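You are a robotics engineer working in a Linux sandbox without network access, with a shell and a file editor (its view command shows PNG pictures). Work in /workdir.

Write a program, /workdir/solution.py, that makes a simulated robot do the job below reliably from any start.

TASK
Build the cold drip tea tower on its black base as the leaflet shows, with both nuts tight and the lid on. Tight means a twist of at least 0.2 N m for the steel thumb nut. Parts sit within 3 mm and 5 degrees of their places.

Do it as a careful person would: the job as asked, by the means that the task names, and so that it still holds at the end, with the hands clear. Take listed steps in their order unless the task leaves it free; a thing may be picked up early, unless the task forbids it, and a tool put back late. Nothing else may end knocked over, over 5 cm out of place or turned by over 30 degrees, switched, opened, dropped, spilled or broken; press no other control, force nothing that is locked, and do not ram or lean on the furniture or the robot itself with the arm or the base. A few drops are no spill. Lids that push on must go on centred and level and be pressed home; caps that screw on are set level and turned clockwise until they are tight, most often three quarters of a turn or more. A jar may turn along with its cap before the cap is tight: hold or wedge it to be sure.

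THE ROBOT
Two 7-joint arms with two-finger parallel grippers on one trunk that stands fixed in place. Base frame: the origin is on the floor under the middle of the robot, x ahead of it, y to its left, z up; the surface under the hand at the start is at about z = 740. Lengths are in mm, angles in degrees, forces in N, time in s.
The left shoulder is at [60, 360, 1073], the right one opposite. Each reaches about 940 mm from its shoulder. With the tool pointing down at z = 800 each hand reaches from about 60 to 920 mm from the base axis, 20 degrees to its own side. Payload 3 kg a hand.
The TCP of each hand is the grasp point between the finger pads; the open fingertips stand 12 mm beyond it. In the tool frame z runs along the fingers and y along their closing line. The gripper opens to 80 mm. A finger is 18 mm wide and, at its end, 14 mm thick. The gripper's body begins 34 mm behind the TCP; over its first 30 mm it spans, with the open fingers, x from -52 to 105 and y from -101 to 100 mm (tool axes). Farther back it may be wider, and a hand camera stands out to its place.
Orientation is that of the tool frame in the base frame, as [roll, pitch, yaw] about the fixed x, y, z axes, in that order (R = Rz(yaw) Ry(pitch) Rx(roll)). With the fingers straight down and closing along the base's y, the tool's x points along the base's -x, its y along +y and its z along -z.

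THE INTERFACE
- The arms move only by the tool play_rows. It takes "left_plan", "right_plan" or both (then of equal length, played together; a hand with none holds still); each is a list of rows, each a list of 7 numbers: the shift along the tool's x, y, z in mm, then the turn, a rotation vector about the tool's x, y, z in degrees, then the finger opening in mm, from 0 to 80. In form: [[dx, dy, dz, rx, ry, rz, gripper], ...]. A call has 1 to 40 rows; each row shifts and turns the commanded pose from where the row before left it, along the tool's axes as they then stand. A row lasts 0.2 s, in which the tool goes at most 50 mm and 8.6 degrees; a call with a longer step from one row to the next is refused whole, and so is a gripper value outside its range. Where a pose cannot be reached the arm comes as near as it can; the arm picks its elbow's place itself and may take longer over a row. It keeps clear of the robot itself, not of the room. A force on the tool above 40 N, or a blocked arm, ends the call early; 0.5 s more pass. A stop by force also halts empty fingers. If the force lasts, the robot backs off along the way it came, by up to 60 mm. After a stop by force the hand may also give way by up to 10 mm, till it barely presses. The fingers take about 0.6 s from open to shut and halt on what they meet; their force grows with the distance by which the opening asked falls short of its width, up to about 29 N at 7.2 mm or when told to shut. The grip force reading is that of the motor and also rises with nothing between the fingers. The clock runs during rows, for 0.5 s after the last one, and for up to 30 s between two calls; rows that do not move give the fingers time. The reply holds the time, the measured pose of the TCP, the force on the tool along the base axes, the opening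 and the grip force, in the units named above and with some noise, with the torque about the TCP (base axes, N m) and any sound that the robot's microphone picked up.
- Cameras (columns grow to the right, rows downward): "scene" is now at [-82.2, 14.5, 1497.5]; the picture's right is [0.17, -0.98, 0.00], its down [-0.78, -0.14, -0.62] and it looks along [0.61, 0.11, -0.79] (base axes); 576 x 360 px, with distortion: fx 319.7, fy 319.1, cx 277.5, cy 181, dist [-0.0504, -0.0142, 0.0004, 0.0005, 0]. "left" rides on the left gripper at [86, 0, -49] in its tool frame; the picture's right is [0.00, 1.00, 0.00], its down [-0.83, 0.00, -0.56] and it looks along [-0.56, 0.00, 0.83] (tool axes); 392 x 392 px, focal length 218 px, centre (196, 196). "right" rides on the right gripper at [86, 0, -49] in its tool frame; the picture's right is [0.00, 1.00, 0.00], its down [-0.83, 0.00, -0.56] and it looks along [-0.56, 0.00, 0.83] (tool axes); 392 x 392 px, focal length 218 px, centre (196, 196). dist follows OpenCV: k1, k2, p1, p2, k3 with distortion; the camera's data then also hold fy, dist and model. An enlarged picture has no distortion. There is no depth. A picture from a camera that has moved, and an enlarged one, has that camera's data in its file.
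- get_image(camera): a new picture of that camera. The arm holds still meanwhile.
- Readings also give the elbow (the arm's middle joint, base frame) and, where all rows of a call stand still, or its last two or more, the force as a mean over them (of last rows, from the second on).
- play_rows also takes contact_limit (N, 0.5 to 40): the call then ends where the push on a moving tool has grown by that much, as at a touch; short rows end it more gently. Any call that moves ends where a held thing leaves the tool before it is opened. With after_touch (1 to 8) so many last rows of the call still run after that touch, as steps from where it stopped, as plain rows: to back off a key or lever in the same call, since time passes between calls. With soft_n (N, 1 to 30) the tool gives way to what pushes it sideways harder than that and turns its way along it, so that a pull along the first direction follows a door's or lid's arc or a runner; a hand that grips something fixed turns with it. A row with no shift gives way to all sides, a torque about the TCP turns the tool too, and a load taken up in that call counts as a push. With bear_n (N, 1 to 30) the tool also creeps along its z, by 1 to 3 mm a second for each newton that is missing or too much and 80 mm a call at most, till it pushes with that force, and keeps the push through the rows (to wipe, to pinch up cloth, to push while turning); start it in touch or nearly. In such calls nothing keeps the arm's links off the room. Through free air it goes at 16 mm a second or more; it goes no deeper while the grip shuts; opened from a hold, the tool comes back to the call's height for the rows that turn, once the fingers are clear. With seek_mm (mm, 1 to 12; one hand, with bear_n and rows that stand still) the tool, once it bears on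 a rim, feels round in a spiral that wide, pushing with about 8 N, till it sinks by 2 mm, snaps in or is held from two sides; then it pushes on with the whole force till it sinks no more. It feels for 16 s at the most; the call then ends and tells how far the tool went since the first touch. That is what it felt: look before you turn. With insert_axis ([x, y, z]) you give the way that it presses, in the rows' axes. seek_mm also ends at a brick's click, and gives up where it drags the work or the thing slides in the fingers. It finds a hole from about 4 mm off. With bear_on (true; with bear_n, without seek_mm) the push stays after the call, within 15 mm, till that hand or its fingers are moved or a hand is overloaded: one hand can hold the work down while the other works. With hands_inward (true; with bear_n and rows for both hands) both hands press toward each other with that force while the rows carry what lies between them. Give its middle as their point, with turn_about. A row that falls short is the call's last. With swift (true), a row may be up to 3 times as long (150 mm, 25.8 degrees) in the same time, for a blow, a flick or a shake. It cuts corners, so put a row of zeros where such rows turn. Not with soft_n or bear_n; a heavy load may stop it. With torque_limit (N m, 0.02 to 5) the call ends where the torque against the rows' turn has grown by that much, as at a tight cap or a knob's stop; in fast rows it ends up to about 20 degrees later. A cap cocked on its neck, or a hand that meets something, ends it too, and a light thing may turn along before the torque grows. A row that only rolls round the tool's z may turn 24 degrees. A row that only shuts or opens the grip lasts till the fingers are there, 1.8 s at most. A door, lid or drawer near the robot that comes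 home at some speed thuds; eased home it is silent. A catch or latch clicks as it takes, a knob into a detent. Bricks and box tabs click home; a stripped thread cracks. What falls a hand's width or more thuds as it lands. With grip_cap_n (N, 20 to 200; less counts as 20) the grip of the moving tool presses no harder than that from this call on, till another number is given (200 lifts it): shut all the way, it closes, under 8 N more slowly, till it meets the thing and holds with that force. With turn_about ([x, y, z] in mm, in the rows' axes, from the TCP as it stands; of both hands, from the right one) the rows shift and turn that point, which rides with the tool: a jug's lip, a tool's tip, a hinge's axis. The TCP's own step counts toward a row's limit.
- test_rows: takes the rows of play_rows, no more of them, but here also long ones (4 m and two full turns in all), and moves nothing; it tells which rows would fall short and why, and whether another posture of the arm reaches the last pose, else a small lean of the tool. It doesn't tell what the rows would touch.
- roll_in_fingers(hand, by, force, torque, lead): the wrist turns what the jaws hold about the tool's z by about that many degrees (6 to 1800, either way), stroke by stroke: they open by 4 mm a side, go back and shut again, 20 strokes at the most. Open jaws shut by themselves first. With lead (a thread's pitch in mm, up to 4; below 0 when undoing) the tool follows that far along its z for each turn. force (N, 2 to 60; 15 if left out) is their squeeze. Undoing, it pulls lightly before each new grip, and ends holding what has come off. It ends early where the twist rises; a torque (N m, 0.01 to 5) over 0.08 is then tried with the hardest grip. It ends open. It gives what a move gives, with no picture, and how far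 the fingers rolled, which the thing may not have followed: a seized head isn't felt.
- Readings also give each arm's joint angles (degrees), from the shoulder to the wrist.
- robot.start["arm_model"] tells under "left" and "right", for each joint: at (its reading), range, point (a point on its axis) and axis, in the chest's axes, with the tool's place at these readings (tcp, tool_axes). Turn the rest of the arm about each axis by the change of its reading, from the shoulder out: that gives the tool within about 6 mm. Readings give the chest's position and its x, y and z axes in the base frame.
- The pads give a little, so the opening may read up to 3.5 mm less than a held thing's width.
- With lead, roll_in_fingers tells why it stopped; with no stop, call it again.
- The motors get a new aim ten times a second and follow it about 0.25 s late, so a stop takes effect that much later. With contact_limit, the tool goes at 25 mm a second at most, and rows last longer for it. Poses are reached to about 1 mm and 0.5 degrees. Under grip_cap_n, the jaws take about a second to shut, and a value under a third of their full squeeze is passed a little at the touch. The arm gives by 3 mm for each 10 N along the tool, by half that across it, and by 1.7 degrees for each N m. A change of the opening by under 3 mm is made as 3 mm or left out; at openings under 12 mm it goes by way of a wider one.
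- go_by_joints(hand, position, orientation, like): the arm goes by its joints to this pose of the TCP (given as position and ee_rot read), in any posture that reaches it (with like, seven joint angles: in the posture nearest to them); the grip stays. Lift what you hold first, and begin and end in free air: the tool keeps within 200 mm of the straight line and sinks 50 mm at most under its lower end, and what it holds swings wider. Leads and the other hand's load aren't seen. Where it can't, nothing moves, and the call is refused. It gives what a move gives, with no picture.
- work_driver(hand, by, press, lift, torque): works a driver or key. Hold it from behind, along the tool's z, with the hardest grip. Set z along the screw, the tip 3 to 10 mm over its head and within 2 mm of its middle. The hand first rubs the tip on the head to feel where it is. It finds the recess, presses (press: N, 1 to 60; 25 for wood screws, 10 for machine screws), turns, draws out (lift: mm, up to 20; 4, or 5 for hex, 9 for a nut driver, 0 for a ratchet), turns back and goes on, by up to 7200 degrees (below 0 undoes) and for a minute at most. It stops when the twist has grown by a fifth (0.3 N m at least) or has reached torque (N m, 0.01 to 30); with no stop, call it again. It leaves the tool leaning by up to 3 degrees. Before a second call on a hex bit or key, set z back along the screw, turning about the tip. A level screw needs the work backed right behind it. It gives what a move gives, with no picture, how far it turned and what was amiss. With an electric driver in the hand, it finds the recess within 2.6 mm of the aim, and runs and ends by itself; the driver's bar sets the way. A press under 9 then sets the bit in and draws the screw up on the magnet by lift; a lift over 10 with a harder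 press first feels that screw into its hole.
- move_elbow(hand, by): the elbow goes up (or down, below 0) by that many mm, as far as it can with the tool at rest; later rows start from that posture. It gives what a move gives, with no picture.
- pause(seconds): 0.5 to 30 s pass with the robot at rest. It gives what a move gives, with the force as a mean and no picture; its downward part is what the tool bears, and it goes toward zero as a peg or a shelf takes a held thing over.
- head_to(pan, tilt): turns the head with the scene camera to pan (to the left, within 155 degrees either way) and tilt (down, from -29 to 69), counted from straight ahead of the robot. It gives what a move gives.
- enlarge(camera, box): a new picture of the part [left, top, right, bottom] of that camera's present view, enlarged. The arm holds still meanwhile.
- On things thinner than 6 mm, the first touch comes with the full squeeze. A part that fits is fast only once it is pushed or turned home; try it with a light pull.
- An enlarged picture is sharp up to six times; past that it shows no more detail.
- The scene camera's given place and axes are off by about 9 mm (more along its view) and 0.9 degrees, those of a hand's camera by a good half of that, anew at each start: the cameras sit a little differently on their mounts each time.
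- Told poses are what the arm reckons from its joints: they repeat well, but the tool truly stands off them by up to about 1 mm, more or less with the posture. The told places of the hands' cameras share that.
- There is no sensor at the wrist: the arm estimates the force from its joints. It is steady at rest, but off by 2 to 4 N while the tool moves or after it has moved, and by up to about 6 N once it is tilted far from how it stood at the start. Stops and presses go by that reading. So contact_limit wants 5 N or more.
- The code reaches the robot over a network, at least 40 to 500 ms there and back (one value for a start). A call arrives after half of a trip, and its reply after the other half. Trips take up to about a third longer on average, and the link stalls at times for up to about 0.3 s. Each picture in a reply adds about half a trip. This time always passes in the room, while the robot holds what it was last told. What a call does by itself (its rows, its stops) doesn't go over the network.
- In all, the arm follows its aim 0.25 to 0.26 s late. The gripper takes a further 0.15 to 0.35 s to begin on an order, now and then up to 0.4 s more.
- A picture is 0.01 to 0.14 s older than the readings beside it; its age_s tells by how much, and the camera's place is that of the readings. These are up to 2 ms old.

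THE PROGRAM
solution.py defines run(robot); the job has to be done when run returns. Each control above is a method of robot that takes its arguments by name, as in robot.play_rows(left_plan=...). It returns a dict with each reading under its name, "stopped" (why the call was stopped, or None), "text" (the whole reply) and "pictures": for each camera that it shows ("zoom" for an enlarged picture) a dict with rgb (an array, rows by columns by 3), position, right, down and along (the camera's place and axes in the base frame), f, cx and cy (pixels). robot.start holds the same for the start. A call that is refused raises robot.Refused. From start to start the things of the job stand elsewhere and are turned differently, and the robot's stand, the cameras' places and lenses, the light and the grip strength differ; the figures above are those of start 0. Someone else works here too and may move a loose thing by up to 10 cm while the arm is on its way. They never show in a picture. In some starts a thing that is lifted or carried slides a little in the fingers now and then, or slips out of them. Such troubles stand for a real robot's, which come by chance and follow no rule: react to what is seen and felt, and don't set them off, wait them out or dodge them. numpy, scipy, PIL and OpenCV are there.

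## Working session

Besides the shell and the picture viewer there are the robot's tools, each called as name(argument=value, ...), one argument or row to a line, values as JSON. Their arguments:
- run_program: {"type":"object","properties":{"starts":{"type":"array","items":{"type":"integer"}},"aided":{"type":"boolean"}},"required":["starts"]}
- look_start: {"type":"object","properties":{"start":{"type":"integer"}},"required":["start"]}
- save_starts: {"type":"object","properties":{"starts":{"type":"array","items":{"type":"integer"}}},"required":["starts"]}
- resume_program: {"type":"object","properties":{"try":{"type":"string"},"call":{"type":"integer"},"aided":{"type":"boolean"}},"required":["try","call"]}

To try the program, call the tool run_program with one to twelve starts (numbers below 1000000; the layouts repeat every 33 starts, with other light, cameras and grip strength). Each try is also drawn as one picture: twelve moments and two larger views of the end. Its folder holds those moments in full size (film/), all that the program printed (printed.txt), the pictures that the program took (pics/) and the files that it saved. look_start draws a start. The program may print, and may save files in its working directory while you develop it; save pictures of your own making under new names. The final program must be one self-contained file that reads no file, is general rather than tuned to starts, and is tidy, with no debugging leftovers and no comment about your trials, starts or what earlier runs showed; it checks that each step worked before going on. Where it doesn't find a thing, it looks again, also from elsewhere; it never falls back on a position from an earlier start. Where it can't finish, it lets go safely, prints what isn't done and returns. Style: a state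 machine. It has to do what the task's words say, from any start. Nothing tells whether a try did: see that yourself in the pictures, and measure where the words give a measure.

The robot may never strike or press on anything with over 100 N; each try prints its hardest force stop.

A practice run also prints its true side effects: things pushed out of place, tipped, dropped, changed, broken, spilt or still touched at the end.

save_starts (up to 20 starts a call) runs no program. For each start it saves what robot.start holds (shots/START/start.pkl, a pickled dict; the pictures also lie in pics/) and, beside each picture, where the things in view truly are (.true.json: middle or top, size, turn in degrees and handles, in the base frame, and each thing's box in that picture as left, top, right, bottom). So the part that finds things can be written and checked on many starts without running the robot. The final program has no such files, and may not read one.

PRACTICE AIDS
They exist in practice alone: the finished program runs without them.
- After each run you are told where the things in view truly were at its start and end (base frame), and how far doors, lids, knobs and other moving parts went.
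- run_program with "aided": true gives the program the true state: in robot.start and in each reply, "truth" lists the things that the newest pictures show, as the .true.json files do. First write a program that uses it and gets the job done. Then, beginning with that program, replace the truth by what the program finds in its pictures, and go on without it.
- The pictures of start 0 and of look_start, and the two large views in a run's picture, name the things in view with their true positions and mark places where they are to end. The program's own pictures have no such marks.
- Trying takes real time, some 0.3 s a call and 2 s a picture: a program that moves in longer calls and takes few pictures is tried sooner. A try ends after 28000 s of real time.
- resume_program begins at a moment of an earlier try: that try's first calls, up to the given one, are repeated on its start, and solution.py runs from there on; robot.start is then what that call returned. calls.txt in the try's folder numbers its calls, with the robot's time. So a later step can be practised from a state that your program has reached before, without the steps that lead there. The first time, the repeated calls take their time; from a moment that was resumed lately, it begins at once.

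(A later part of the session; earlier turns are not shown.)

run_program(
  starts=[71,72,73,74,75,76,77,78,79,80,81,82],
  aided=false,
)

```text
start 71: the program ran to its end; ended at 1092 s after 458 calls; force stops 0; side effects: none; picture: runs/022_start71/film.png
truly, at the start (base frame, mm): tea tower base middle [526.0, 100.0, 852.0], turned 83.0 degrees; amber tea flask middle [917.0, -81.0, 773.0], turned 10.0 degrees; green leaf glass middle [832.0, 206.0, 778.0], turned 112.0 degrees; blue water glass middle [369.0, 104.0, 786.0], turned -3.0 degrees; dark lower shelf middle [669.0, 108.0, 747.0], turned -96.0 degrees; pale upper shelf middle [819.0, 67.0, 747.0], turned 113.0 degrees; leaf sieve middle [678.0, -105.0, 769.0], turned -65.0 degrees; wooden tower lid middle [576.0, -68.0, 756.0], turned 136.0 degrees; steel thumb nut middle [757.0, -71.0, 748.0], turned 50.0 degrees; steel thumb nut middle [497.0, -65.0, 748.0], turned -25.0 degrees; tea tower leaflet middle [658.0, 368.0, 873.0], turned -2.0 degrees
truly, at the end (base frame, mm): tea tower base middle [526.0, 100.0, 852.0], turned 83.0 degrees; amber tea flask middle [525.0, 100.0, 797.0], turned 110.0 degrees; green leaf glass middle [525.0, 100.0, 874.0], turned -27.0 degrees; blue water glass middle [526.0, 100.0, 974.0], turned 79.0 degrees; dark lower shelf middle [525.0, 100.0, 851.0], turned -97.0 degrees; pale upper shelf middle [526.0, 100.0, 943.0], turned 82.0 degrees; wooden tower lid middle [527.0, 101.0, 1028.0], turned -99.0 degrees; steel thumb nut middle [534.0, 164.0, 958.0], turned 87.0 degrees; steel thumb nut middle [518.0, 37.0, 958.0], turned -64.0 degrees
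The tower is built.

start 72: the program ran to its end; ended at 718 s after 467 calls; force stops 0; side effects: none; picture: runs/022_start72/film.png
truly, at the start (base frame, mm): tea tower base middle [447.0, 106.0, 852.0], turned -166.0 degrees; amber tea flask middle [877.0, 0.0, 773.0], turned -9.0 degrees; green leaf glass middle [883.0, 90.0, 778.0], turned -5.0 degrees; blue water glass middle [282.0, -21.0, 786.0], turned 29.0 degrees; dark lower shelf middle [630.0, 89.0, 747.0], turned -79.0 degrees; pale upper shelf middle [726.0, 31.0, 747.0], turned 86.0 degrees; leaf sieve middle [447.0, -109.0, 769.0], turned 80.0 degrees; wooden tower lid middle [421.0, -23.0, 756.0], turned -179.0 degrees; steel thumb nut middle [622.0, -35.0, 748.0], turned -110.0 degrees; steel thumb nut middle [494.0, -19.0, 748.0], turned -77.0 degrees; tea tower leaflet middle [563.0, 323.0, 873.0], turned 6.0 degrees
truly, at the end (base frame, mm): tea tower base middle [447.0, 106.0, 852.0], turned -166.0 degrees; amber tea flask middle [907.0, -70.0, 768.0], turned 22.0 degrees; green leaf glass middle [883.0, 90.0, 778.0], turned -5.0 degrees; blue water glass middle [282.0, -21.0, 786.0], turned 29.0 degrees; dark lower shelf middle [630.0, 89.0, 747.0], turned -79.0 degrees; pale upper shelf middle [726.0, 31.0, 747.0], turned 86.0 degrees; leaf sieve middle [447.0, -109.0, 769.0], turned 80.0 degrees; wooden tower lid middle [421.0, -23.0, 756.0], turned -179.0 degrees; steel thumb nut middle [622.0, -35.0, 748.0], turned -110.0 degrees; steel thumb nut middle [494.0, -19.0, 748.0], turned -77.0 degrees
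lift, flask: the part has left the fingers
choose, flask: neither hand can get at the part
choose, flask: neither hand can get at the part
choose, flask: neither hand can get at the part
choose, flask: neither hand can get at the part
choose, flask: neither hand can get at the part
choose, flask: neither hand can get at the part
choose, flask: neither hand can get at the part
choose, flask: neither hand can get at the part
choose, flask: neither hand can get at the part
Not done; these are not in the tower: flask, dark shelf, green glass, sieve, pale shelf, first nut, second nut, blue glass, lid.

start 73: the program ran to its end; ended at 1215 s after 516 calls; force stops 0; side effects: none; picture: runs/022_start73/film.png
truly, at the start (base frame, mm): tea tower base middle [435.0, 241.0, 852.0], turned 10.0 degrees; amber tea flask middle [808.0, 59.0, 773.0], turned -155.0 degrees; green leaf glass middle [680.0, 320.0, 778.0], turned -28.0 degrees; blue water glass middle [269.0, 278.0, 786.0], turned -81.0 degrees; dark lower shelf middle [626.0, 105.0, 747.0], turned 97.0 degrees; pale upper shelf middle [842.0, 256.0, 747.0], turned 98.0 degrees; leaf sieve middle [419.0, 43.0, 769.0], turned -28.0 degrees; wooden tower lid middle [319.0, 86.0, 756.0], turned 117.0 degrees; steel thumb nut middle [723.0, 219.0, 748.0], turned -88.0 degrees; steel thumb nut middle [515.0, 127.0, 748.0], turned -96.0 degrees; tea tower leaflet middle [673.0, 495.0, 873.0], turned -5.0 degrees
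truly, at the end (base frame, mm): tea tower base middle [435.0, 241.0, 852.0], turned 11.0 degrees; amber tea flask middle [436.0, 242.0, 797.0], turned 14.0 degrees; green leaf glass middle [435.0, 241.0, 874.0], turned -95.0 degrees; blue water glass middle [435.0, 240.0, 974.0], turned -136.0 degrees; dark lower shelf middle [435.0, 241.0, 851.0], turned 11.0 degrees; pale upper shelf middle [435.0, 240.0, 943.0], turned 11.0 degrees; leaf sieve middle [435.0, 241.0, 892.0], turned 118.0 degrees; wooden tower lid middle [435.0, 240.0, 1028.0], turned -39.0 degrees; steel thumb nut middle [498.0, 254.0, 958.0], turned -39.0 degrees; steel thumb nut middle [373.0, 229.0, 958.0], turned -12.0 degrees
lift, flask: the part has left the fingers
The tower is built.

start 74: the program ran to its end; ended at 1193 s after 471 calls; force stops 0; side effects: none; picture: runs/022_start74/film.png
truly, at the start (base frame, mm): tea tower base middle [522.0, 168.0, 852.0], turned -175.0 degrees; amber tea flask middle [764.0, 254.0, 773.0], turned 162.0 degrees; green leaf glass middle [725.0, -63.0, 778.0], turned 23.0 degrees; blue water glass middle [286.0, 133.0, 786.0], turned -10.0 degrees; dark lower shelf middle [413.0, -33.0, 747.0], turned -42.0 degrees; pale upper shelf middle [818.0, 59.0, 747.0], turned 0.0 degrees; leaf sieve middle [280.0, 298.0, 769.0], turned 56.0 degrees; wooden tower lid middle [405.0, 338.0, 756.0], turned -105.0 degrees; steel thumb nut middle [666.0, 254.0, 748.0], turned -82.0 degrees; steel thumb nut middle [579.0, 10.0, 748.0], turned 169.0 degrees; tea tower leaflet middle [691.0, 434.0, 873.0], turned -6.0 degrees
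truly, at the end (base frame, mm): tea tower base middle [523.0, 168.0, 852.0], turned -175.0 degrees; green leaf glass middle [523.0, 168.0, 874.0], turned 67.0 degrees; blue water glass middle [523.0, 167.0, 974.0], turned -5.0 degrees; dark lower shelf middle [523.0, 167.0, 851.0], turned 5.0 degrees; pale upper shelf middle [523.0, 168.0, 943.0], turned -175.0 degrees; wooden tower lid middle [523.0, 167.0, 1028.0], turned -135.0 degrees; steel thumb nut middle [586.0, 173.0, 958.0], turned 132.0 degrees; steel thumb nut middle [459.0, 162.0, 958.0], turned -109.0 degrees
The tower is built.

start 75: the program ran to its end; ended at 1171 s after 541 calls; force stops 0; side effects: none; picture: runs/022_start75/film.png
truly, at the start (base frame, mm): tea tower base middle [437.0, -5.0, 852.0], turned 176.0 degrees; amber tea flask middle [825.0, 58.0, 773.0], turned 151.0 degrees; green leaf glass middle [522.0, 126.0, 778.0], turned 62.0 degrees; blue water glass middle [308.0, 133.0, 786.0], turned -161.0 degrees; dark lower shelf middle [630.0, -104.0, 747.0], turned 83.0 degrees; pale upper shelf middle [753.0, -108.0, 747.0], turned -84.0 degrees; leaf sieve middle [474.0, -161.0, 769.0], turned -104.0 degrees; wooden tower lid middle [265.0, 1.0, 756.0], turned -137.0 degrees; steel thumb nut middle [359.0, -213.0, 748.0], turned 51.0 degrees; steel thumb nut middle [318.0, -131.0, 748.0], turned -19.0 degrees; tea tower leaflet middle [669.0, 312.0, 873.0], turned -1.0 degrees
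truly, at the end (base frame, mm): tea tower base middle [438.0, -5.0, 852.0], turned 177.0 degrees; amber tea flask middle [438.0, -5.0, 797.0], turned 82.0 degrees; green leaf glass middle [438.0, -5.0, 874.0], turned 64.0 degrees; blue water glass middle [438.0, -5.0, 974.0], turned 130.0 degrees; dark lower shelf middle [437.0, -4.0, 851.0], turned -3.0 degrees; pale upper shelf middle [438.0, -6.0, 943.0], turned 177.0 degrees; wooden tower lid middle [437.0, -5.0, 1028.0], turned 69.0 degrees; steel thumb nut middle [374.0, -1.0, 958.0], turned -153.0 degrees; steel thumb nut middle [501.0, -8.0, 958.0], turned -90.0 degrees
insert, first nut: the part does not go in
The tower is built.

start 76: the program ran to its end; ended at 1035 s after 430 calls; force stops 0; side effects: none; picture: runs/022_start76/film.png
truly, at the start (base frame, mm): tea tower base middle [476.0, 140.0, 852.0], turned -133.0 degrees; amber tea flask middle [836.0, 108.0, 773.0], turned 158.0 degrees; green leaf glass middle [817.0, 277.0, 778.0], turned 28.0 degrees; blue water glass middle [522.0, -91.0, 786.0], turned -152.0 degrees; dark lower shelf middle [642.0, 85.0, 747.0], turned 97.0 degrees; pale upper shelf middle [740.0, 98.0, 747.0], turned 86.0 degrees; leaf sieve middle [435.0, 387.0, 769.0], turned 127.0 degrees; wooden tower lid middle [299.0, 137.0, 756.0], turned 15.0 degrees; steel thumb nut middle [389.0, -59.0, 748.0], turned 14.0 degrees; steel thumb nut middle [663.0, 215.0, 748.0], turned 36.0 degrees; tea tower leaflet middle [727.0, 436.0, 873.0], turned -2.0 degrees
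truly, at the end (base frame, mm): tea tower base middle [476.0, 139.0, 852.0], turned -133.0 degrees; amber tea flask middle [476.0, 139.0, 797.0], turned 8.0 degrees; green leaf glass middle [476.0, 140.0, 874.0], turned -26.0 degrees; blue water glass middle [476.0, 139.0, 974.0], turned -105.0 degrees; dark lower shelf middle [476.0, 140.0, 851.0], turned 47.0 degrees; pale upper shelf middle [476.0, 139.0, 943.0], turned -133.0 degrees; wooden tower lid middle [475.0, 139.0, 1028.0], turned 93.0 degrees; steel thumb nut middle [432.0, 92.0, 958.0], turned 163.0 degrees; steel thumb nut middle [519.0, 186.0, 958.0], turned -156.0 degrees
The tower is built.

start 77: the program ran to its end; ended at 2424 s after 1214 calls; force stops 0; side effects: none; picture: runs/022_start77/film.png
truly, at the start (base frame, mm): tea tower base middle [496.0, 153.0, 852.0], turned -58.0 degrees; amber tea flask middle [680.0, -149.0, 773.0], turned -26.0 degrees; green leaf glass middle [853.0, 93.0, 778.0], turned -17.0 degrees; blue water glass middle [275.0, 202.0, 786.0], turned -106.0 degrees; dark lower shelf middle [500.0, -153.0, 747.0], turned 107.0 degrees; pale upper shelf middle [700.0, 57.0, 747.0], turned 59.0 degrees; leaf sieve middle [422.0, -4.0, 769.0], turned -136.0 degrees; wooden tower lid middle [297.0, -27.0, 756.0], turned -84.0 degrees; steel thumb nut middle [743.0, -66.0, 748.0], turned -90.0 degrees; steel thumb nut middle [684.0, 190.0, 748.0], turned 111.0 degrees; tea tower leaflet middle [623.0, 377.0, 873.0], turned 1.0 degrees
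truly, at the end (base frame, mm): tea tower base middle [496.0, 153.0, 852.0], turned -58.0 degrees; amber tea flask middle [496.0, 153.0, 797.0], turned 137.0 degrees; green leaf glass middle [496.0, 153.0, 874.0], turned -16.0 degrees; blue water glass middle [496.0, 153.0, 974.0], turned 16.0 degrees; dark lower shelf middle [496.0, 153.0, 851.0], turned 122.0 degrees; pale upper shelf middle [497.0, 153.0, 943.0], turned 122.0 degrees; wooden tower lid middle [495.0, 154.0, 1028.0], turned -52.0 degrees; steel thumb nut middle [462.0, 207.0, 958.0], turned -24.0 degrees; steel thumb nut middle [530.0, 98.0, 958.0], turned -116.0 degrees
lift, sieve: the part has left the fingers
survey, sieve: the sieve is not seen
survey, sieve: the sieve is not seen
set_down, sieve: the part has left the fingers
look_around, sieve: the part is not where it was
survey, sieve: the sieve is not seen
set_down, sieve: the part has left the fingers
carry, second nut: the part has left the fingers
set_down, second nut: the part has left the fingers
The tower is built.

start 78: the program ran to its end; ended at 1357 s after 529 calls; force stops 0; side effects: none; picture: runs/022_start78/film.png
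truly, at the start (base frame, mm): tea tower base middle [562.0, 14.0, 852.0], turned 125.0 degrees; amber tea flask middle [800.0, -165.0, 773.0], turned -91.0 degrees; green leaf glass middle [815.0, -73.0, 778.0], turned 85.0 degrees; blue water glass middle [411.0, 175.0, 786.0], turned 75.0 degrees; dark lower shelf middle [713.0, 2.0, 747.0], turned 89.0 degrees; pale upper shelf middle [794.0, 143.0, 747.0], turned 9.0 degrees; leaf sieve middle [648.0, 169.0, 769.0], turned -129.0 degrees; wooden tower lid middle [698.0, -173.0, 756.0], turned 160.0 degrees; steel thumb nut middle [601.0, -169.0, 748.0], turned -61.0 degrees; steel thumb nut middle [430.0, -3.0, 748.0], turned 103.0 degrees; tea tower leaflet middle [745.0, 326.0, 873.0], turned -2.0 degrees
truly, at the end (base frame, mm): tea tower base middle [562.0, 13.0, 852.0], turned 125.0 degrees; amber tea flask middle [561.0, 13.0, 797.0], turned 33.0 degrees; green leaf glass middle [561.0, 13.0, 874.0], turned -169.0 degrees; blue water glass middle [562.0, 14.0, 974.0], turned -161.0 degrees; dark lower shelf middle [561.0, 13.0, 851.0], turned 125.0 degrees; pale upper shelf middle [562.0, 14.0, 943.0], turned -55.0 degrees; wooden tower lid middle [562.0, 15.0, 1028.0], turned 124.0 degrees; steel thumb nut middle [599.0, -39.0, 958.0], turned -123.0 degrees; steel thumb nut middle [525.0, 66.0, 958.0], turned 154.0 degrees
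lift, pale shelf: the part has left the fingers
The tower is built.

start 79: the program ran to its end; ended at 2969 s after 1296 calls; force stops 0; side effects: none; picture: runs/022_start79/film.png
truly, at the start (base frame, mm): tea tower base middle [480.0, -19.0, 852.0], turned -16.0 degrees; amber tea flask middle [857.0, 88.0, 773.0], turned -132.0 degrees; green leaf glass middle [894.0, -103.0, 778.0], turned 104.0 degrees; blue water glass middle [520.0, 115.0, 786.0], turned -15.0 degrees; dark lower shelf middle [643.0, -2.0, 747.0], turned 92.0 degrees; pale upper shelf middle [766.0, -182.0, 747.0], turned 86.0 degrees; leaf sieve middle [398.0, 191.0, 769.0], turned -112.0 degrees; wooden tower lid middle [438.0, -164.0, 756.0], turned -23.0 degrees; steel thumb nut middle [291.0, -66.0, 748.0], turned 76.0 degrees; steel thumb nut middle [624.0, -194.0, 748.0], turned -151.0 degrees; tea tower leaflet middle [656.0, 287.0, 873.0], turned 0.0 degrees
truly, at the end (base frame, mm): tea tower base middle [480.0, -19.0, 852.0], turned -16.0 degrees; amber tea flask middle [480.0, -19.0, 797.0], turned -82.0 degrees; green leaf glass middle [480.0, -19.0, 874.0], turned 117.0 degrees; blue water glass middle [520.0, 115.0, 786.0], turned -15.0 degrees; dark lower shelf middle [480.0, -18.0, 851.0], turned 164.0 degrees; pale upper shelf middle [766.0, -182.0, 747.0], turned 86.0 degrees; leaf sieve middle [441.0, 225.0, 756.0], turned -23.0 degrees; wooden tower lid middle [438.0, -164.0, 756.0], turned -23.0 degrees; steel thumb nut middle [291.0, -66.0, 748.0], turned 76.0 degrees; steel thumb nut middle [624.0, -194.0, 748.0], turned -151.0 degrees
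lift, dark shelf: the part has left the fingers
lift, sieve: the part has left the fingers
survey, sieve: the sieve is not seen
survey, sieve: the sieve is not seen
survey, sieve: the sieve is not seen
survey, sieve: the sieve is not seen
survey, sieve: the sieve is not seen
survey, sieve: the sieve is not seen
survey, sieve: the sieve is not seen
survey, sieve: the sieve is not seen
survey, sieve: the sieve is not seen
Not done; these are not in the tower: sieve, pale shelf, first nut, second nut, blue glass, lid.

start 80: the program ran to its end; ended at 1449 s after 614 calls; force stops 0; side effects: none; picture: runs/022_start80/film.png
truly, at the start (base frame, mm): tea tower base middle [471.0, 47.0, 852.0], turned -15.0 degrees; amber tea flask middle [824.0, -122.0, 773.0], turned -158.0 degrees; green leaf glass middle [865.0, 44.0, 778.0], turned 46.0 degrees; blue water glass middle [637.0, 226.0, 786.0], turned 35.0 degrees; dark lower shelf middle [662.0, 82.0, 747.0], turned 90.0 degrees; pale upper shelf middle [742.0, 82.0, 747.0], turned -91.0 degrees; leaf sieve middle [294.0, 7.0, 769.0], turned -129.0 degrees; wooden tower lid middle [295.0, 289.0, 756.0], turned 96.0 degrees; steel thumb nut middle [651.0, -59.0, 748.0], turned -141.0 degrees; steel thumb nut middle [448.0, 165.0, 748.0], turned -11.0 degrees; tea tower leaflet middle [647.0, 397.0, 873.0], turned -2.0 degrees
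truly, at the end (base frame, mm): tea tower base middle [471.0, 47.0, 852.0], turned -15.0 degrees; amber tea flask middle [472.0, 47.0, 797.0], turned 30.0 degrees; green leaf glass middle [472.0, 47.0, 874.0], turned 19.0 degrees; blue water glass middle [472.0, 46.0, 974.0], turned 164.0 degrees; dark lower shelf middle [471.0, 47.0, 851.0], turned -15.0 degrees; pale upper shelf middle [472.0, 46.0, 943.0], turned -15.0 degrees; wooden tower lid middle [471.0, 47.0, 1028.0], turned 116.0 degrees; steel thumb nut middle [409.0, 63.0, 958.0], turned -168.0 degrees; steel thumb nut middle [533.0, 30.0, 958.0], turned -58.0 degrees
lift, pale shelf: the part has left the fingers
The tower is built.

start 81: the program ran to its end; ended at 1091 s after 649 calls; force stops 0; side effects: none; picture: runs/022_start81/film.png
truly, at the start (base frame, mm): tea tower base middle [481.0, -99.0, 852.0], turned 2.0 degrees; amber tea flask middle [754.0, -192.0, 773.0], turned 160.0 degrees; green leaf glass middle [822.0, -84.0, 778.0], turned 87.0 degrees; blue water glass middle [350.0, -261.0, 786.0], turned 169.0 degrees; dark lower shelf middle [658.0, -95.0, 747.0], turned 82.0 degrees; pale upper shelf middle [721.0, -337.0, 747.0], turned -174.0 degrees; leaf sieve middle [500.0, 29.0, 769.0], turned 133.0 degrees; wooden tower lid middle [327.0, -43.0, 756.0], turned -48.0 degrees; steel thumb nut middle [517.0, -197.0, 748.0], turned 43.0 degrees; steel thumb nut middle [506.0, -320.0, 748.0], turned 87.0 degrees; tea tower leaflet middle [672.0, 185.0, 873.0], turned -3.0 degrees
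truly, at the end (base frame, mm): tea tower base middle [481.0, -99.0, 852.0], turned 2.0 degrees; amber tea flask middle [482.0, -99.0, 797.0], turned -7.0 degrees; green leaf glass middle [866.0, -39.0, 769.0], turned 123.0 degrees; blue water glass middle [350.0, -261.0, 786.0], turned 169.0 degrees; dark lower shelf middle [482.0, -99.0, 851.0], turned -178.0 degrees; pale upper shelf middle [721.0, -337.0, 747.0], turned -174.0 degrees; leaf sieve middle [500.0, 29.0, 769.0], turned 133.0 degrees; wooden tower lid middle [327.0, -43.0, 756.0], turned -48.0 degrees; steel thumb nut middle [517.0, -197.0, 748.0], turned 43.0 degrees; steel thumb nut middle [506.0, -320.0, 748.0], turned 87.0 degrees
carry, flask: the part has left the fingers
choose, green glass: neither hand can get at the part
choose, green glass: neither hand can get at the part
choose, green glass: neither hand can get at the part
choose, green glass: neither hand can get at the part
choose, green glass: neither hand can get at the part
choose, green glass: neither hand can get at the part
choose, green glass: neither hand can get at the part
choose, green glass: neither hand can get at the part
choose, green glass: neither hand can get at the part
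choose, green glass: neither hand can get at the part
Not done; these are not in the tower: green glass, sieve, pale shelf, first nut, second nut, blue glass, lid.

start 82: the program ran to its end; ended at 1030 s after 373 calls; force stops 0; side effects: none; picture: runs/022_start82/film.png
truly, at the start (base frame, mm): tea tower base middle [508.0, 85.0, 852.0], turned 1.0 degrees; amber tea flask middle [749.0, 19.0, 773.0], turned -79.0 degrees; green leaf glass middle [820.0, 141.0, 778.0], turned -180.0 degrees; blue water glass middle [348.0, 149.0, 786.0], turned 132.0 degrees; dark lower shelf middle [496.0, -132.0, 747.0], turned -94.0 degrees; pale upper shelf middle [812.0, -154.0, 747.0], turned -164.0 degrees; leaf sieve middle [450.0, 186.0, 769.0], turned 95.0 degrees; wooden tower lid middle [235.0, 12.0, 756.0], turned 151.0 degrees; steel thumb nut middle [617.0, -187.0, 748.0], turned 18.0 degrees; steel thumb nut middle [402.0, 253.0, 748.0], turned -69.0 degrees; tea tower leaflet middle [725.0, 383.0, 873.0], turned -9.0 degrees
truly, at the end (base frame, mm): tea tower base middle [508.0, 85.0, 852.0], turned 1.0 degrees; amber tea flask middle [509.0, 84.0, 797.0], turned 63.0 degrees; green leaf glass middle [509.0, 85.0, 874.0], turned -120.0 degrees; blue water glass middle [509.0, 84.0, 974.0], turned 127.0 degrees; dark lower shelf middle [508.0, 85.0, 851.0], turned -179.0 degrees; pale upper shelf middle [508.0, 85.0, 943.0], turned 1.0 degrees; leaf sieve middle [510.0, 85.0, 892.0], turned 66.0 degrees; wooden tower lid middle [508.0, 84.0, 1028.0], turned 152.0 degrees; steel thumb nut middle [572.0, 85.0, 958.0], turned 34.0 degrees; steel thumb nut middle [444.0, 84.0, 958.0], turned 28.0 degrees
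The tower is built.
```

View /workdir/runs/022_start72/film.png

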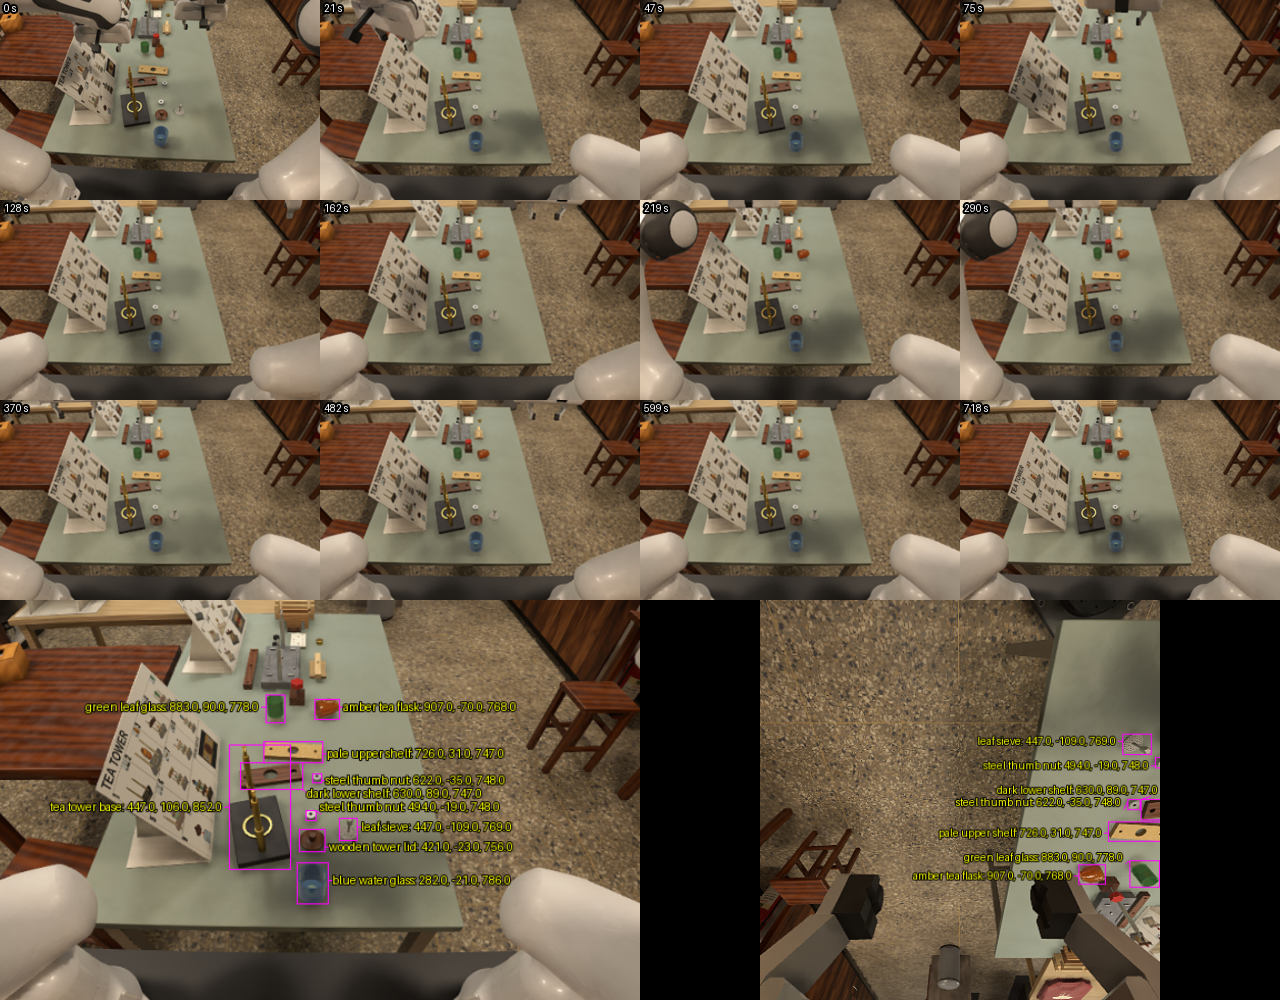

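View /workdir/runs/022_start81/film.png

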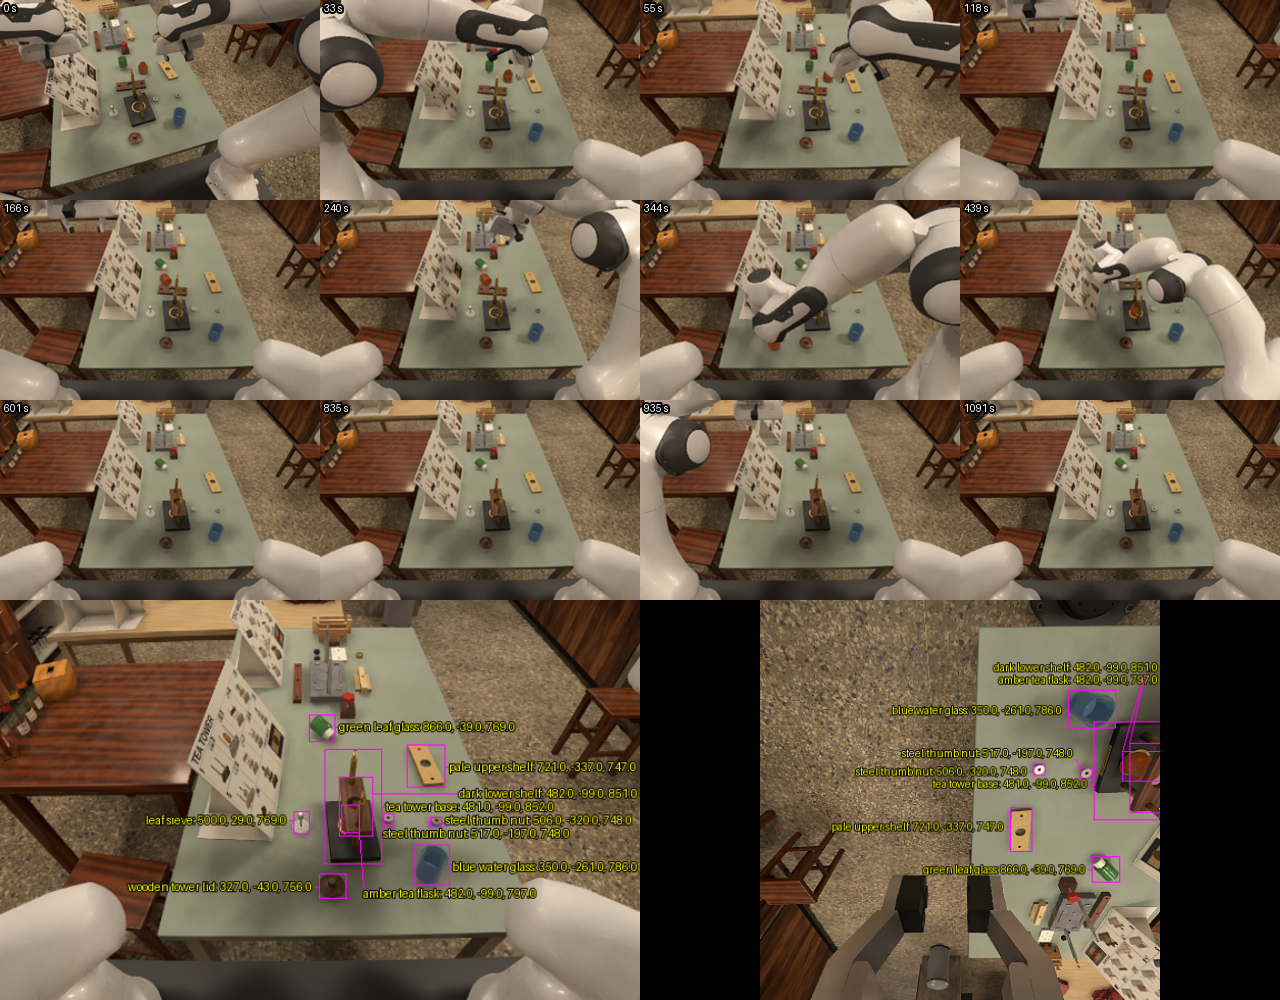

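View /workdir/runs/022_start79/film.png

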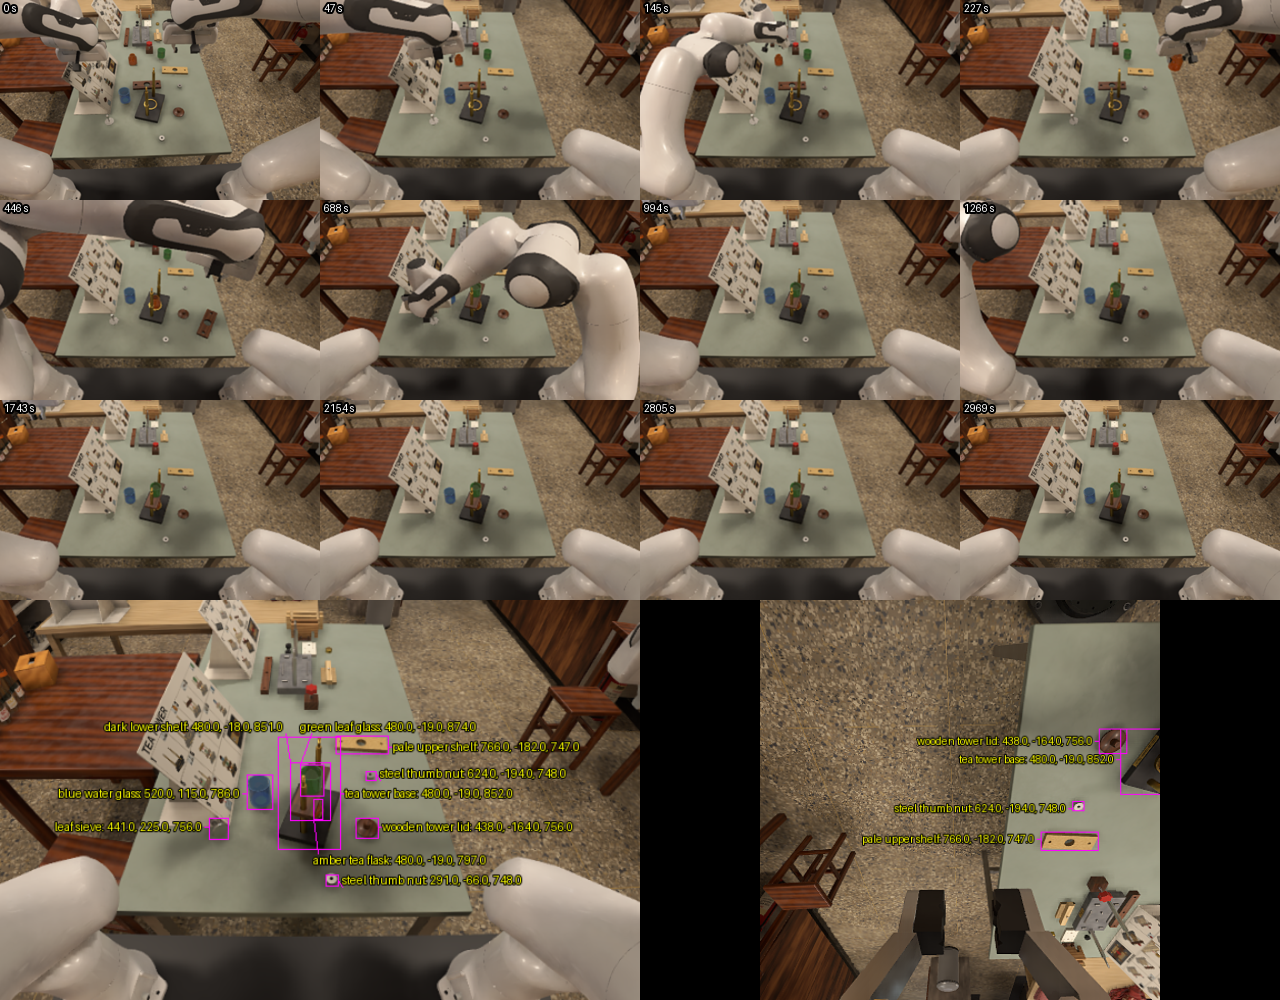

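```bash
cd /workdir; ls runs/022_start79 runs/022_start79/pics | head -30; head -c 1500 runs/022_start79/calls.txt; df -h /workdir | tail -1
```

```text
runs/022_start79:
calls.txt
film
film.png
pics
printed.txt
solution.py

runs/022_start79/pics:
000_left.json
000_left.png
000_right.json
000_right.png
000_scene.json
000_scene.png
013_scene.json
013_scene.png
019_left.json
019_left.png
020_zoom.json
020_zoom.png
024_zoom.json
024_zoom.png
026_zoom.json
026_zoom.png
030_zoom.json
030_zoom.png
034_zoom.json
034_zoom.png
037_zoom.json
1 1.8 s play_rows
2 3.0 s play_rows
3 4.7 s go_by_joints
4 7.1 s go_by_joints
5 8.2 s go_by_joints
6 9.8 s go_by_joints
7 11.6 s go_by_joints
8 13.7 s go_by_joints
9 14.8 s go_by_joints
10 16.2 s head_to
11 16.6 s get_image
12 18.5 s go_by_joints
13 20.6 s go_by_joints
14 22.9 s go_by_joints
15 24.4 s go_by_joints
16 24.7 s get_image
17 25.8 s enlarge
18 28.9 s go_by_joints
19 30.2 s go_by_joints
20 30.7 s enlarge
21 33.6 s go_by_joints
22 34.0 s enlarge
23 37.2 s go_by_joints
24 38.5 s go_by_joints
25 39.0 s enlarge
26 40.7 s go_by_joints
27 43.4 s go_by_joints
28 43.8 s enlarge
29 47.1 s go_by_joints
30 47.5 s enlarge
31 49.7 s go_by_joints
32 52.0 s go_by_joints
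33 54.5 s go_by_joints
34 55.7 s go_by_joints
35 56.9 s go_by_joints
36 59.2 s go_by_joints
37 61.2 s go_by_joints
38 62.6 s go_by_joints
39 63.2 s get_image
40 64.4 s enlarge
41 67.4 s go_by_joints
42 68.8 s go_by_joints
43 69.3 s enlarge
44 72.9 s go_by_joints
45 73.3 s enlarge
46 77.4 s go_by_joints
47 78.6 s go_by_joints
48 79.0 s get_image
49 80.6 s go_by_joints
50 83.2 s go_by_joints
51 83.7 s enlarge
52 86.8 s go_by_joints
53 87.3 s enlarge
54 89.5 s go_by_joints
55 94.1 s go_by_joints
56 94.5 s enlarge
57 95.2 s enlarge
58 95.8 s enlarge
59 96.4 s enlarge
60 99.1 s go_by_joints
61 100.4 s go_by_joints
62 101.7 s go_by_joints
63 104.1 s go_by_joints
64 104.5 s enlarge
65 105.1 s enlarge
66 105.7 s enlarge
67 106.3 s enlarge
68 138.2 s play_rows
69 139.9 s go_by_joints
70 141.6 s go_by_joints
71 143.3 s go_by/dev/vda        252G  7.8G   74G  10% /
```

```bash
cd /workdir && cat dev/dry.py; cat dev/mc.py; ls dev | tr '\n' ' '; sed -n 150,200p dev/hooks.py
```

```text
"""dry.py all | fallen N [part] : kinematic dry run, vision replaced by the truth"""
exec(open('/workdir/dev/lib.py').read())
import io,contextlib
class Refused(Exception): pass
class Fake:
    Refused=Refused
    def __init__(s,start):
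        s.start=start; s.r={k:v for k,v in start.items() if k not in('pictures',)}; s.calls=0; s.notes=[]; s.swings=0
        s.pose={a:frame(start[a+'_position'],*start[a+'_ee_rot'][::-1]) for a in('left','right')}
    def reply(s,side,joints,stopped=None):
        p=s.pose[side]; s.calls+=1
        s.r[side+'_position']=p[:3,3].copy(); s.r[side+'_ee_rot']=Rotation.from_matrix(p[:3,:3]).as_euler('xyz',degrees=True)
        s.r[side+'_joint angles']=joints; s.r['stopped']=stopped
        return dict(s.r)
    def arm(s,side): return s.b.arms[side=='right']
    def play_rows(s,left_plan=None,right_plan=None,**k):
        side='left' if left_plan else 'right'; rows=left_plan or right_plan; arm=s.arm(side); ps=[]
        for r in rows:
            if length(np.array(r[:3]))>50 or length(np.array(r[3:6]))>8.6: raise Refused(str(r))
            s.pose[side]=s.pose[side]@motion(np.array(r[:6])); ps.append(s.pose[side])
        j,e=arm.chain.solve(np.array(ps))
        if e.min()<-3: s.notes.append(f'{s.state}:{s.b.steps[0].part} ease {e.min():.0f}')
        w=rows[-1][6]; pk=s.b.pick
        if pk and pk.arm is arm and (arm.load or s.state=='grasp') : w=max(w,pk.grip.width-1.5)
        s.r[side+'_gripper_width']=w
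        if s.b.steps and 'base' in s.b.scene.places:
            st=s.b.step; g=arm.chain.gaps(j[::3],s.b.planner.cloud_at_seat(arm,st) if st.rim and st.support in s.b.scene.places else s.b.planner.cloud(arm,st.part),w).min()
            if g<1.5: s.notes.append(f'{s.state}:{st.part} gap {g:.1f}')
        return s.reply(side,j[-1])
    def go_by_joints(s,hand,position,orientation,like):
        s.pose[hand]=frame(position,*orientation[::-1]); s.swings+=1; return s.reply(hand,np.array(like))
    def roll_in_fingers(s,hand,**k):
        s.r[hand+'_gripper_width']=37; return s.reply(hand,s.r[hand+'_joint angles'],'torque asked for')
Arm.look=lambda *a,**k:None
for n in('locate','confirm','adjust','find_in_tower'): setattr(Scene,n,lambda *a,**k:True)
Scene.find_in_tower=lambda s,st,v:st.part in s.places
Scene.review=lambda *a:[]; Scene.inspect=lambda *a:True; Builder.sight_part=lambda *a:True; Builder.load_in=lambda b,v:b.arm.held
Builder.measure_load=lambda b,v:b.arm.held
def _cal(b):
    for arm in b.arms:
        vs=b.planner.views_of_base(arm)
        if len(vs)<5: b.robot.notes.append(f'{arm.side} {len(vs)} views')
        for p in vs: b.travel(arm,p)
    return State.SURVEY
def _survey(b):
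    if len(b.scene.places)>1: return State.FINISH
    for x,y,z,yaw,tilt in VIEWPOINTS:
        for arm in b.arms[::-1]: b.travel(arm,tool_pose((x,y*arm.outwards,z),-yaw*arm.outwards,tilt))
        b.scene.places=dict(b.T)
    return State.CHOOSE
def _base(b): b.scene.places['base']=b.T['base']; return State.CALIBRATE
Builder.calibrate=_cal; Builder.survey=_survey; Builder.find_base=_base
for st in State:
    if st is not State.DONE:
        def w(name):
            f=getattr(Builder,name)
            def g(b):
                b.robot.state=name; r=f(b)
                if name=='approach': b.robot.picks.append(f"{b.step.part.replace(' glass','').replace(' shelf','')[:6]}:{b.arm.side[0]}{'' if b.direct else '*'}{b.pick.grip.width:.0f}/{180-lean(b.pick.pose):.0f}/L{lean(b.scene.places[b.step.part]):.0f}")
                return r
            setattr(Builder,name,g)
        w(st.value)
RouteGap=[]
_route=Arm.route
def make(i):
    s,T=shot(i); r=Fake(s); b=r.b=Builder(r); b.T=T; r.picks=[]
    b.scene.table=cv2.convexHull(np.float32([[200,-400],[1100,-400],[1100,440],[200,440]]))
    return r,b,T
def go(r,b,tag):
    t=time.time(); o=io.StringIO()
    with contextlib.redirect_stdout(o): b.run()
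    print(tag,f'{time.time()-t:.0f}s c{r.calls} sw{r.swings}',' '.join(p for p in r.picks if '*' in p or 'pale' in p or sys.argv[1]!='all'),sorted(set(r.notes)) or '',o.getvalue().replace('The tower is built.','').replace('\n',' | ')[:260],flush=True)
if sys.argv[1]=='all':
    for i in (range(33) if len(sys.argv)<3 else eval(sys.argv[2])):
        r,b,T=make(i); go(r,b,i)
elif sys.argv[1]=='fallen':
    for seed in eval(sys.argv[2]):
        rng=np.random.default_rng(seed); i=seed%33; r,b,T=make(i)
        k=rng.choice([0,2,3,5,7,8]) if len(sys.argv)<4 else [s.part for s in STEPS].index(sys.argv[3]); st=STEPS[k]; sh=SHAPES[st.part]
        b.scene.places=dict(T)
        for s in STEPS[:k]: b.scene.places[s.part]=b.scene.seat(s); b.scene.built.append(s.part)
        b.steps=[st]
        while True:
            ang=rng.choice(sh.leans[1:]); p=frame(T[st.part][:3,3]+[*rng.normal(size=2)*30,0],rng.uniform(0,360))@sh.resting(ang)
            if min(o.shape.distance(apply(inverse(o.pose),apply(p,sh.corners))).min() for o in b.scene.bodies(st.part))>3: break
        b.scene.places[st.part]=p
        def park(b=b):
            for a in b.arms: b.robot.go_by_joints(a.side,a.home[:3,3],[180,0,180],a.chain.solve(a.home[None])[0][0]); a.read(dict(b.robot.r)); a.aim=a.pose
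            return State.CHOOSE
        b.park=park
        go(r,b,f'{seed} r{min(length((p[:3,3]-a.chain.shoulder)[:2]) for a in b.arms):.0f}')
"""mc.py "range(..)" [part]: can the planner get at a fallen part?"""
exec(open('/workdir/dev/lib.py').read())
class R: pass
def case(seed,part=None):
    rng=np.random.default_rng(seed); s,T=shot(seed%33); r=R(); r.start=s
    arms=[Arm(r,'left'),Arm(r,'right')]; sc=Scene(); sc.places=dict(T); pl=Planner(sc,arms)
    sc.table=cv2.convexHull(np.float32([[213,-300],[1100,-300],[1100,500],[213,500]]))
    k=rng.integers(9) if part is None else [s.part for s in STEPS].index(part); st=STEPS[k]; sh=SHAPES[st.part]
    for s in STEPS[:k]: sc.places[s.part]=sc.seat(s); sc.built.append(s.part)
    while True:
        ang=rng.choice(sh.leans[1:] or [0]); a=T[st.part][:3,3]; b=T['base'][:3,3]
        at=a+(b-a)*rng.uniform(0,1)*(rng.random()<0.5)+[*rng.normal(size=2)*55,0]
        p=frame(at,rng.uniform(0,360))@sh.resting(ang)
        pts=apply(p,np.vstack([sh.corners,sh.cloud[:,:3]]))
        if at[0]>225 and min(o.shape.distance(apply(inverse(o.pose),pts)).min() for o in sc.bodies(st.part))>0 and SHAPES['leaflet'].distance(apply(inverse(T['leaflet']),at))>5: break
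    sc.places[st.part]=p; sc.disturbed=True
    return pl,st,ang,min(length((at-a.chain.shoulder)[:2]) for a in arms)
if __name__=='__main__':
  for seed in eval(sys.argv[1]):
    pl,st,ang,rad=case(seed,*sys.argv[2:]); t=time.time()
    try:
        res=pl.choose(st); pick=res[-2]; out=f'ok {res[0].part if len(res)>2 and res[0] is not st else ""} {"direct" if res[-1] else ""} w{pick.grip.width:.0f} tilt {180-lean(pick.pose):.0f}'
    except Trouble as e:
        out='FAIL '+str(e)[:30]; sc=pl.scene; keep=dict(sc.places); who=[]
        for n in [n for n in keep if n not in sc.built and n!=st.part and n!='base' and (n=='leaflet' or apart(keep[n],keep[st.part])[0]<230)]+['']:
            sc.places={k:v for k,v in keep.items() if k!=n} if n else {k:v for k,v in keep.items() if k in sc.built or k in('base','leaflet',st.part)}
            if pl.picks(st,keep[st.part],list(itertools.product(pl.arms,grips_for(st.part,keep[st.part]),[0.0]))): who.append(n or 'ALL-LOOSE')
        sc.places=keep; out+=f' free without {who}'
        from PIL import Image; Image.fromarray(topview(keep,[sc.body(st.part)],str(seed))).save(f'/workdir/v/mc_{seed}.png')
    print(seed,st.part,f'lean {ang:.0f} r{rad:.0f} {time.time()-t:.0f}s',out,flush=True)
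attic ba.py ba2.py ba3.py col.py dry.py e1.py e2.py e3.py e4.py e5.py e6.py ev.sh h.py hooks.py hooks_v1.py lg.sh lib.py mc.py mc2.py mont.py ov.py rect.py sub.py t1.py t10.py t11.py t12.py t13.py t14.py t15.py t16.py t17.py t18.py t19.py t2.py t20.py t21.py t22.py t23.py t24.py t25.py t26.py t27.py t28.py t3.py t4.py t5.py t6.py t7.py t8.py t9.py     for a,e in zip(b.arms,d['arms']):
        a.aim,a.opening=e['aim'],e['opening']; a.load=e['load'] and Body(SHAPES[e['load'][0]],e['load'][1])
        a.camera.mount,a.camera.offsets,a.camera.tints=e['mount'],e['offsets'],e['tints']
        if a.side==d['arm']: b.arm=a
    if d['pick']: b.pick=Pick(b.arm,Grip(*d['pick'][0]),d['pick'][1],d['pick'][2],0)
    return State(d['state'])
for _s in State:
    if _s is not State.DONE: _state(_s.value)
def run(robot):
    r=_Robot(robot)
    if RESUME:
        d=_pickle.loads(RESUME); st=dict(d['start']); st.update({k:v for k,v in robot.start.items() if k!='arm_model'})
        if 'left_position' not in robot.start: st.update(r.pause(seconds=0.5))
        r.start=st
    b=_D.builder=Builder(r)
    try:
        if RESUME:
            first=_restore(b,d); b.park=lambda: first
        if 'experiment' in _G: experiment(b)
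        else: b.run()
    except SystemExit: pass
    except Exception: _tb.print_exc(file=__import__('sys').stdout)
    _p('END',f'cpu {_time.process_time():.0f} pics {_D.pics}'); _print(f'calls {_D.calls} pics {_D.pics} t {_D.t:.0f} cpu {_time.process_time():.0f}')
```

```bash
cd /workdir && for r in runs/01[7-9]* runs/02*; do if [ -f $r/printed.txt ] && grep -q "left the fingers" $r/printed.txt; then echo "== $r: $(grep -v '^$' $r/printed.txt | uniq -c | cut -c5-90 | tr '\n' '|' | cut -c1-420)"; fi; done
```

```text
== runs/017_start42:   1 lift, lid: the part has left the fingers|  1 The tower is built.|  1 calls 489 pics 121 t 1078 cpu 53|
== runs/017_start44:   1 lift, dark shelf: the part has left the fingers|  1 insert, dark shelf: the part has left the fingers|  1 lift, pale shelf: the part has left the fingers|  1 lift, blue glass: the part has left the fingers|  1 lift, lid: the part has left the fingers|  1 The tower is built.|  1 calls 746 pics 212 t 1771 cpu 117|
== runs/020_start50:   1 lift, lid: the part has left the fingers|  1 The tower is built.|  1 calls 479 pics 121 t 1095 cpu 46|
== runs/020_start51:   1 lift, sieve: the part has left the fingers|  1 look_around, sieve: the part is not where it was|  1 survey, sieve: the sieve is not seen|  1 look_around, sieve: the part is not where it was|  1 survey, sieve: the sieve is not seen|  1 look_around, sieve: the part is not where it was|  1 survey, sieve: the sieve is not seen|  1 look_around, sieve: the part is not where it was|  1 survey, sieve: the sieve is not se
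== runs/020_start53:   1 lift, green glass: the part has left the fingers|  1 The tower is built.|  1 calls 577 pics 139 t 1246 cpu 73|
== runs/020_start55:   1 lift, dark shelf: the part has left the fingers|  1 set_down, green glass: the part met something over the table|  1 The tower is built.|  1 calls 624 pics 154 t 1569 cpu 86|
== runs/021_start63:   1 lift, green glass: the part has left the fingers|  1 The tower is built.|  1 calls 628 pics 150 t 1430 cpu 102|
== runs/021_start67:   1 lift, lid: the part has left the fingers|  1 The tower is built.|  1 calls 611 pics 149 t 1549 cpu 105|
== runs/021_start70:   1 lift, dark shelf: the part has left the fingers|  1 lift, sieve: the part has left the fingers|  1 set_down, sieve: the part has left the fingers|  1 The tower is built.|  1 calls 725 pics 184 t 1656 cpu 180|
== runs/022_start72:   1 lift, flask: the part has left the fingers|  9 choose, flask: neither hand can get at the part|  1 Not done; these are not in the tower: flask, dark shelf, green glass, sieve, pale |
== runs/022_start73:   1 lift, flask: the part has left the fingers|  1 The tower is built.|
== runs/022_start77:   1 lift, sieve: the part has left the fingers|  2 survey, sieve: the sieve is not seen|  1 set_down, sieve: the part has left the fingers|  1 look_around, sieve: the part is not where it was|  1 survey, sieve: the sieve is not seen|  1 set_down, sieve: the part has left the fingers|  1 carry, second nut: the part has left the fingers|  1 set_down, second nut: the part has left the fingers|  1 The tower is built.|
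== runs/022_start78:   1 lift, pale shelf: the part has left the fingers|  1 The tower is built.|
== runs/022_start79:   1 lift, dark shelf: the part has left the fingers|  1 lift, sieve: the part has left the fingers|  9 survey, sieve: the sieve is not seen|  1 Not done; these are not in the tower: sieve, pale shelf, first nut, second nut, bl|
== runs/022_start80:   1 lift, pale shelf: the part has left the fingers|  1 The tower is built.|
== runs/022_start81:   1 carry, flask: the part has left the fingers| 10 choose, green glass: neither hand can get at the part|  1 Not done; these are not in the tower: green glass, sieve, pale shelf, first nut, s|
```

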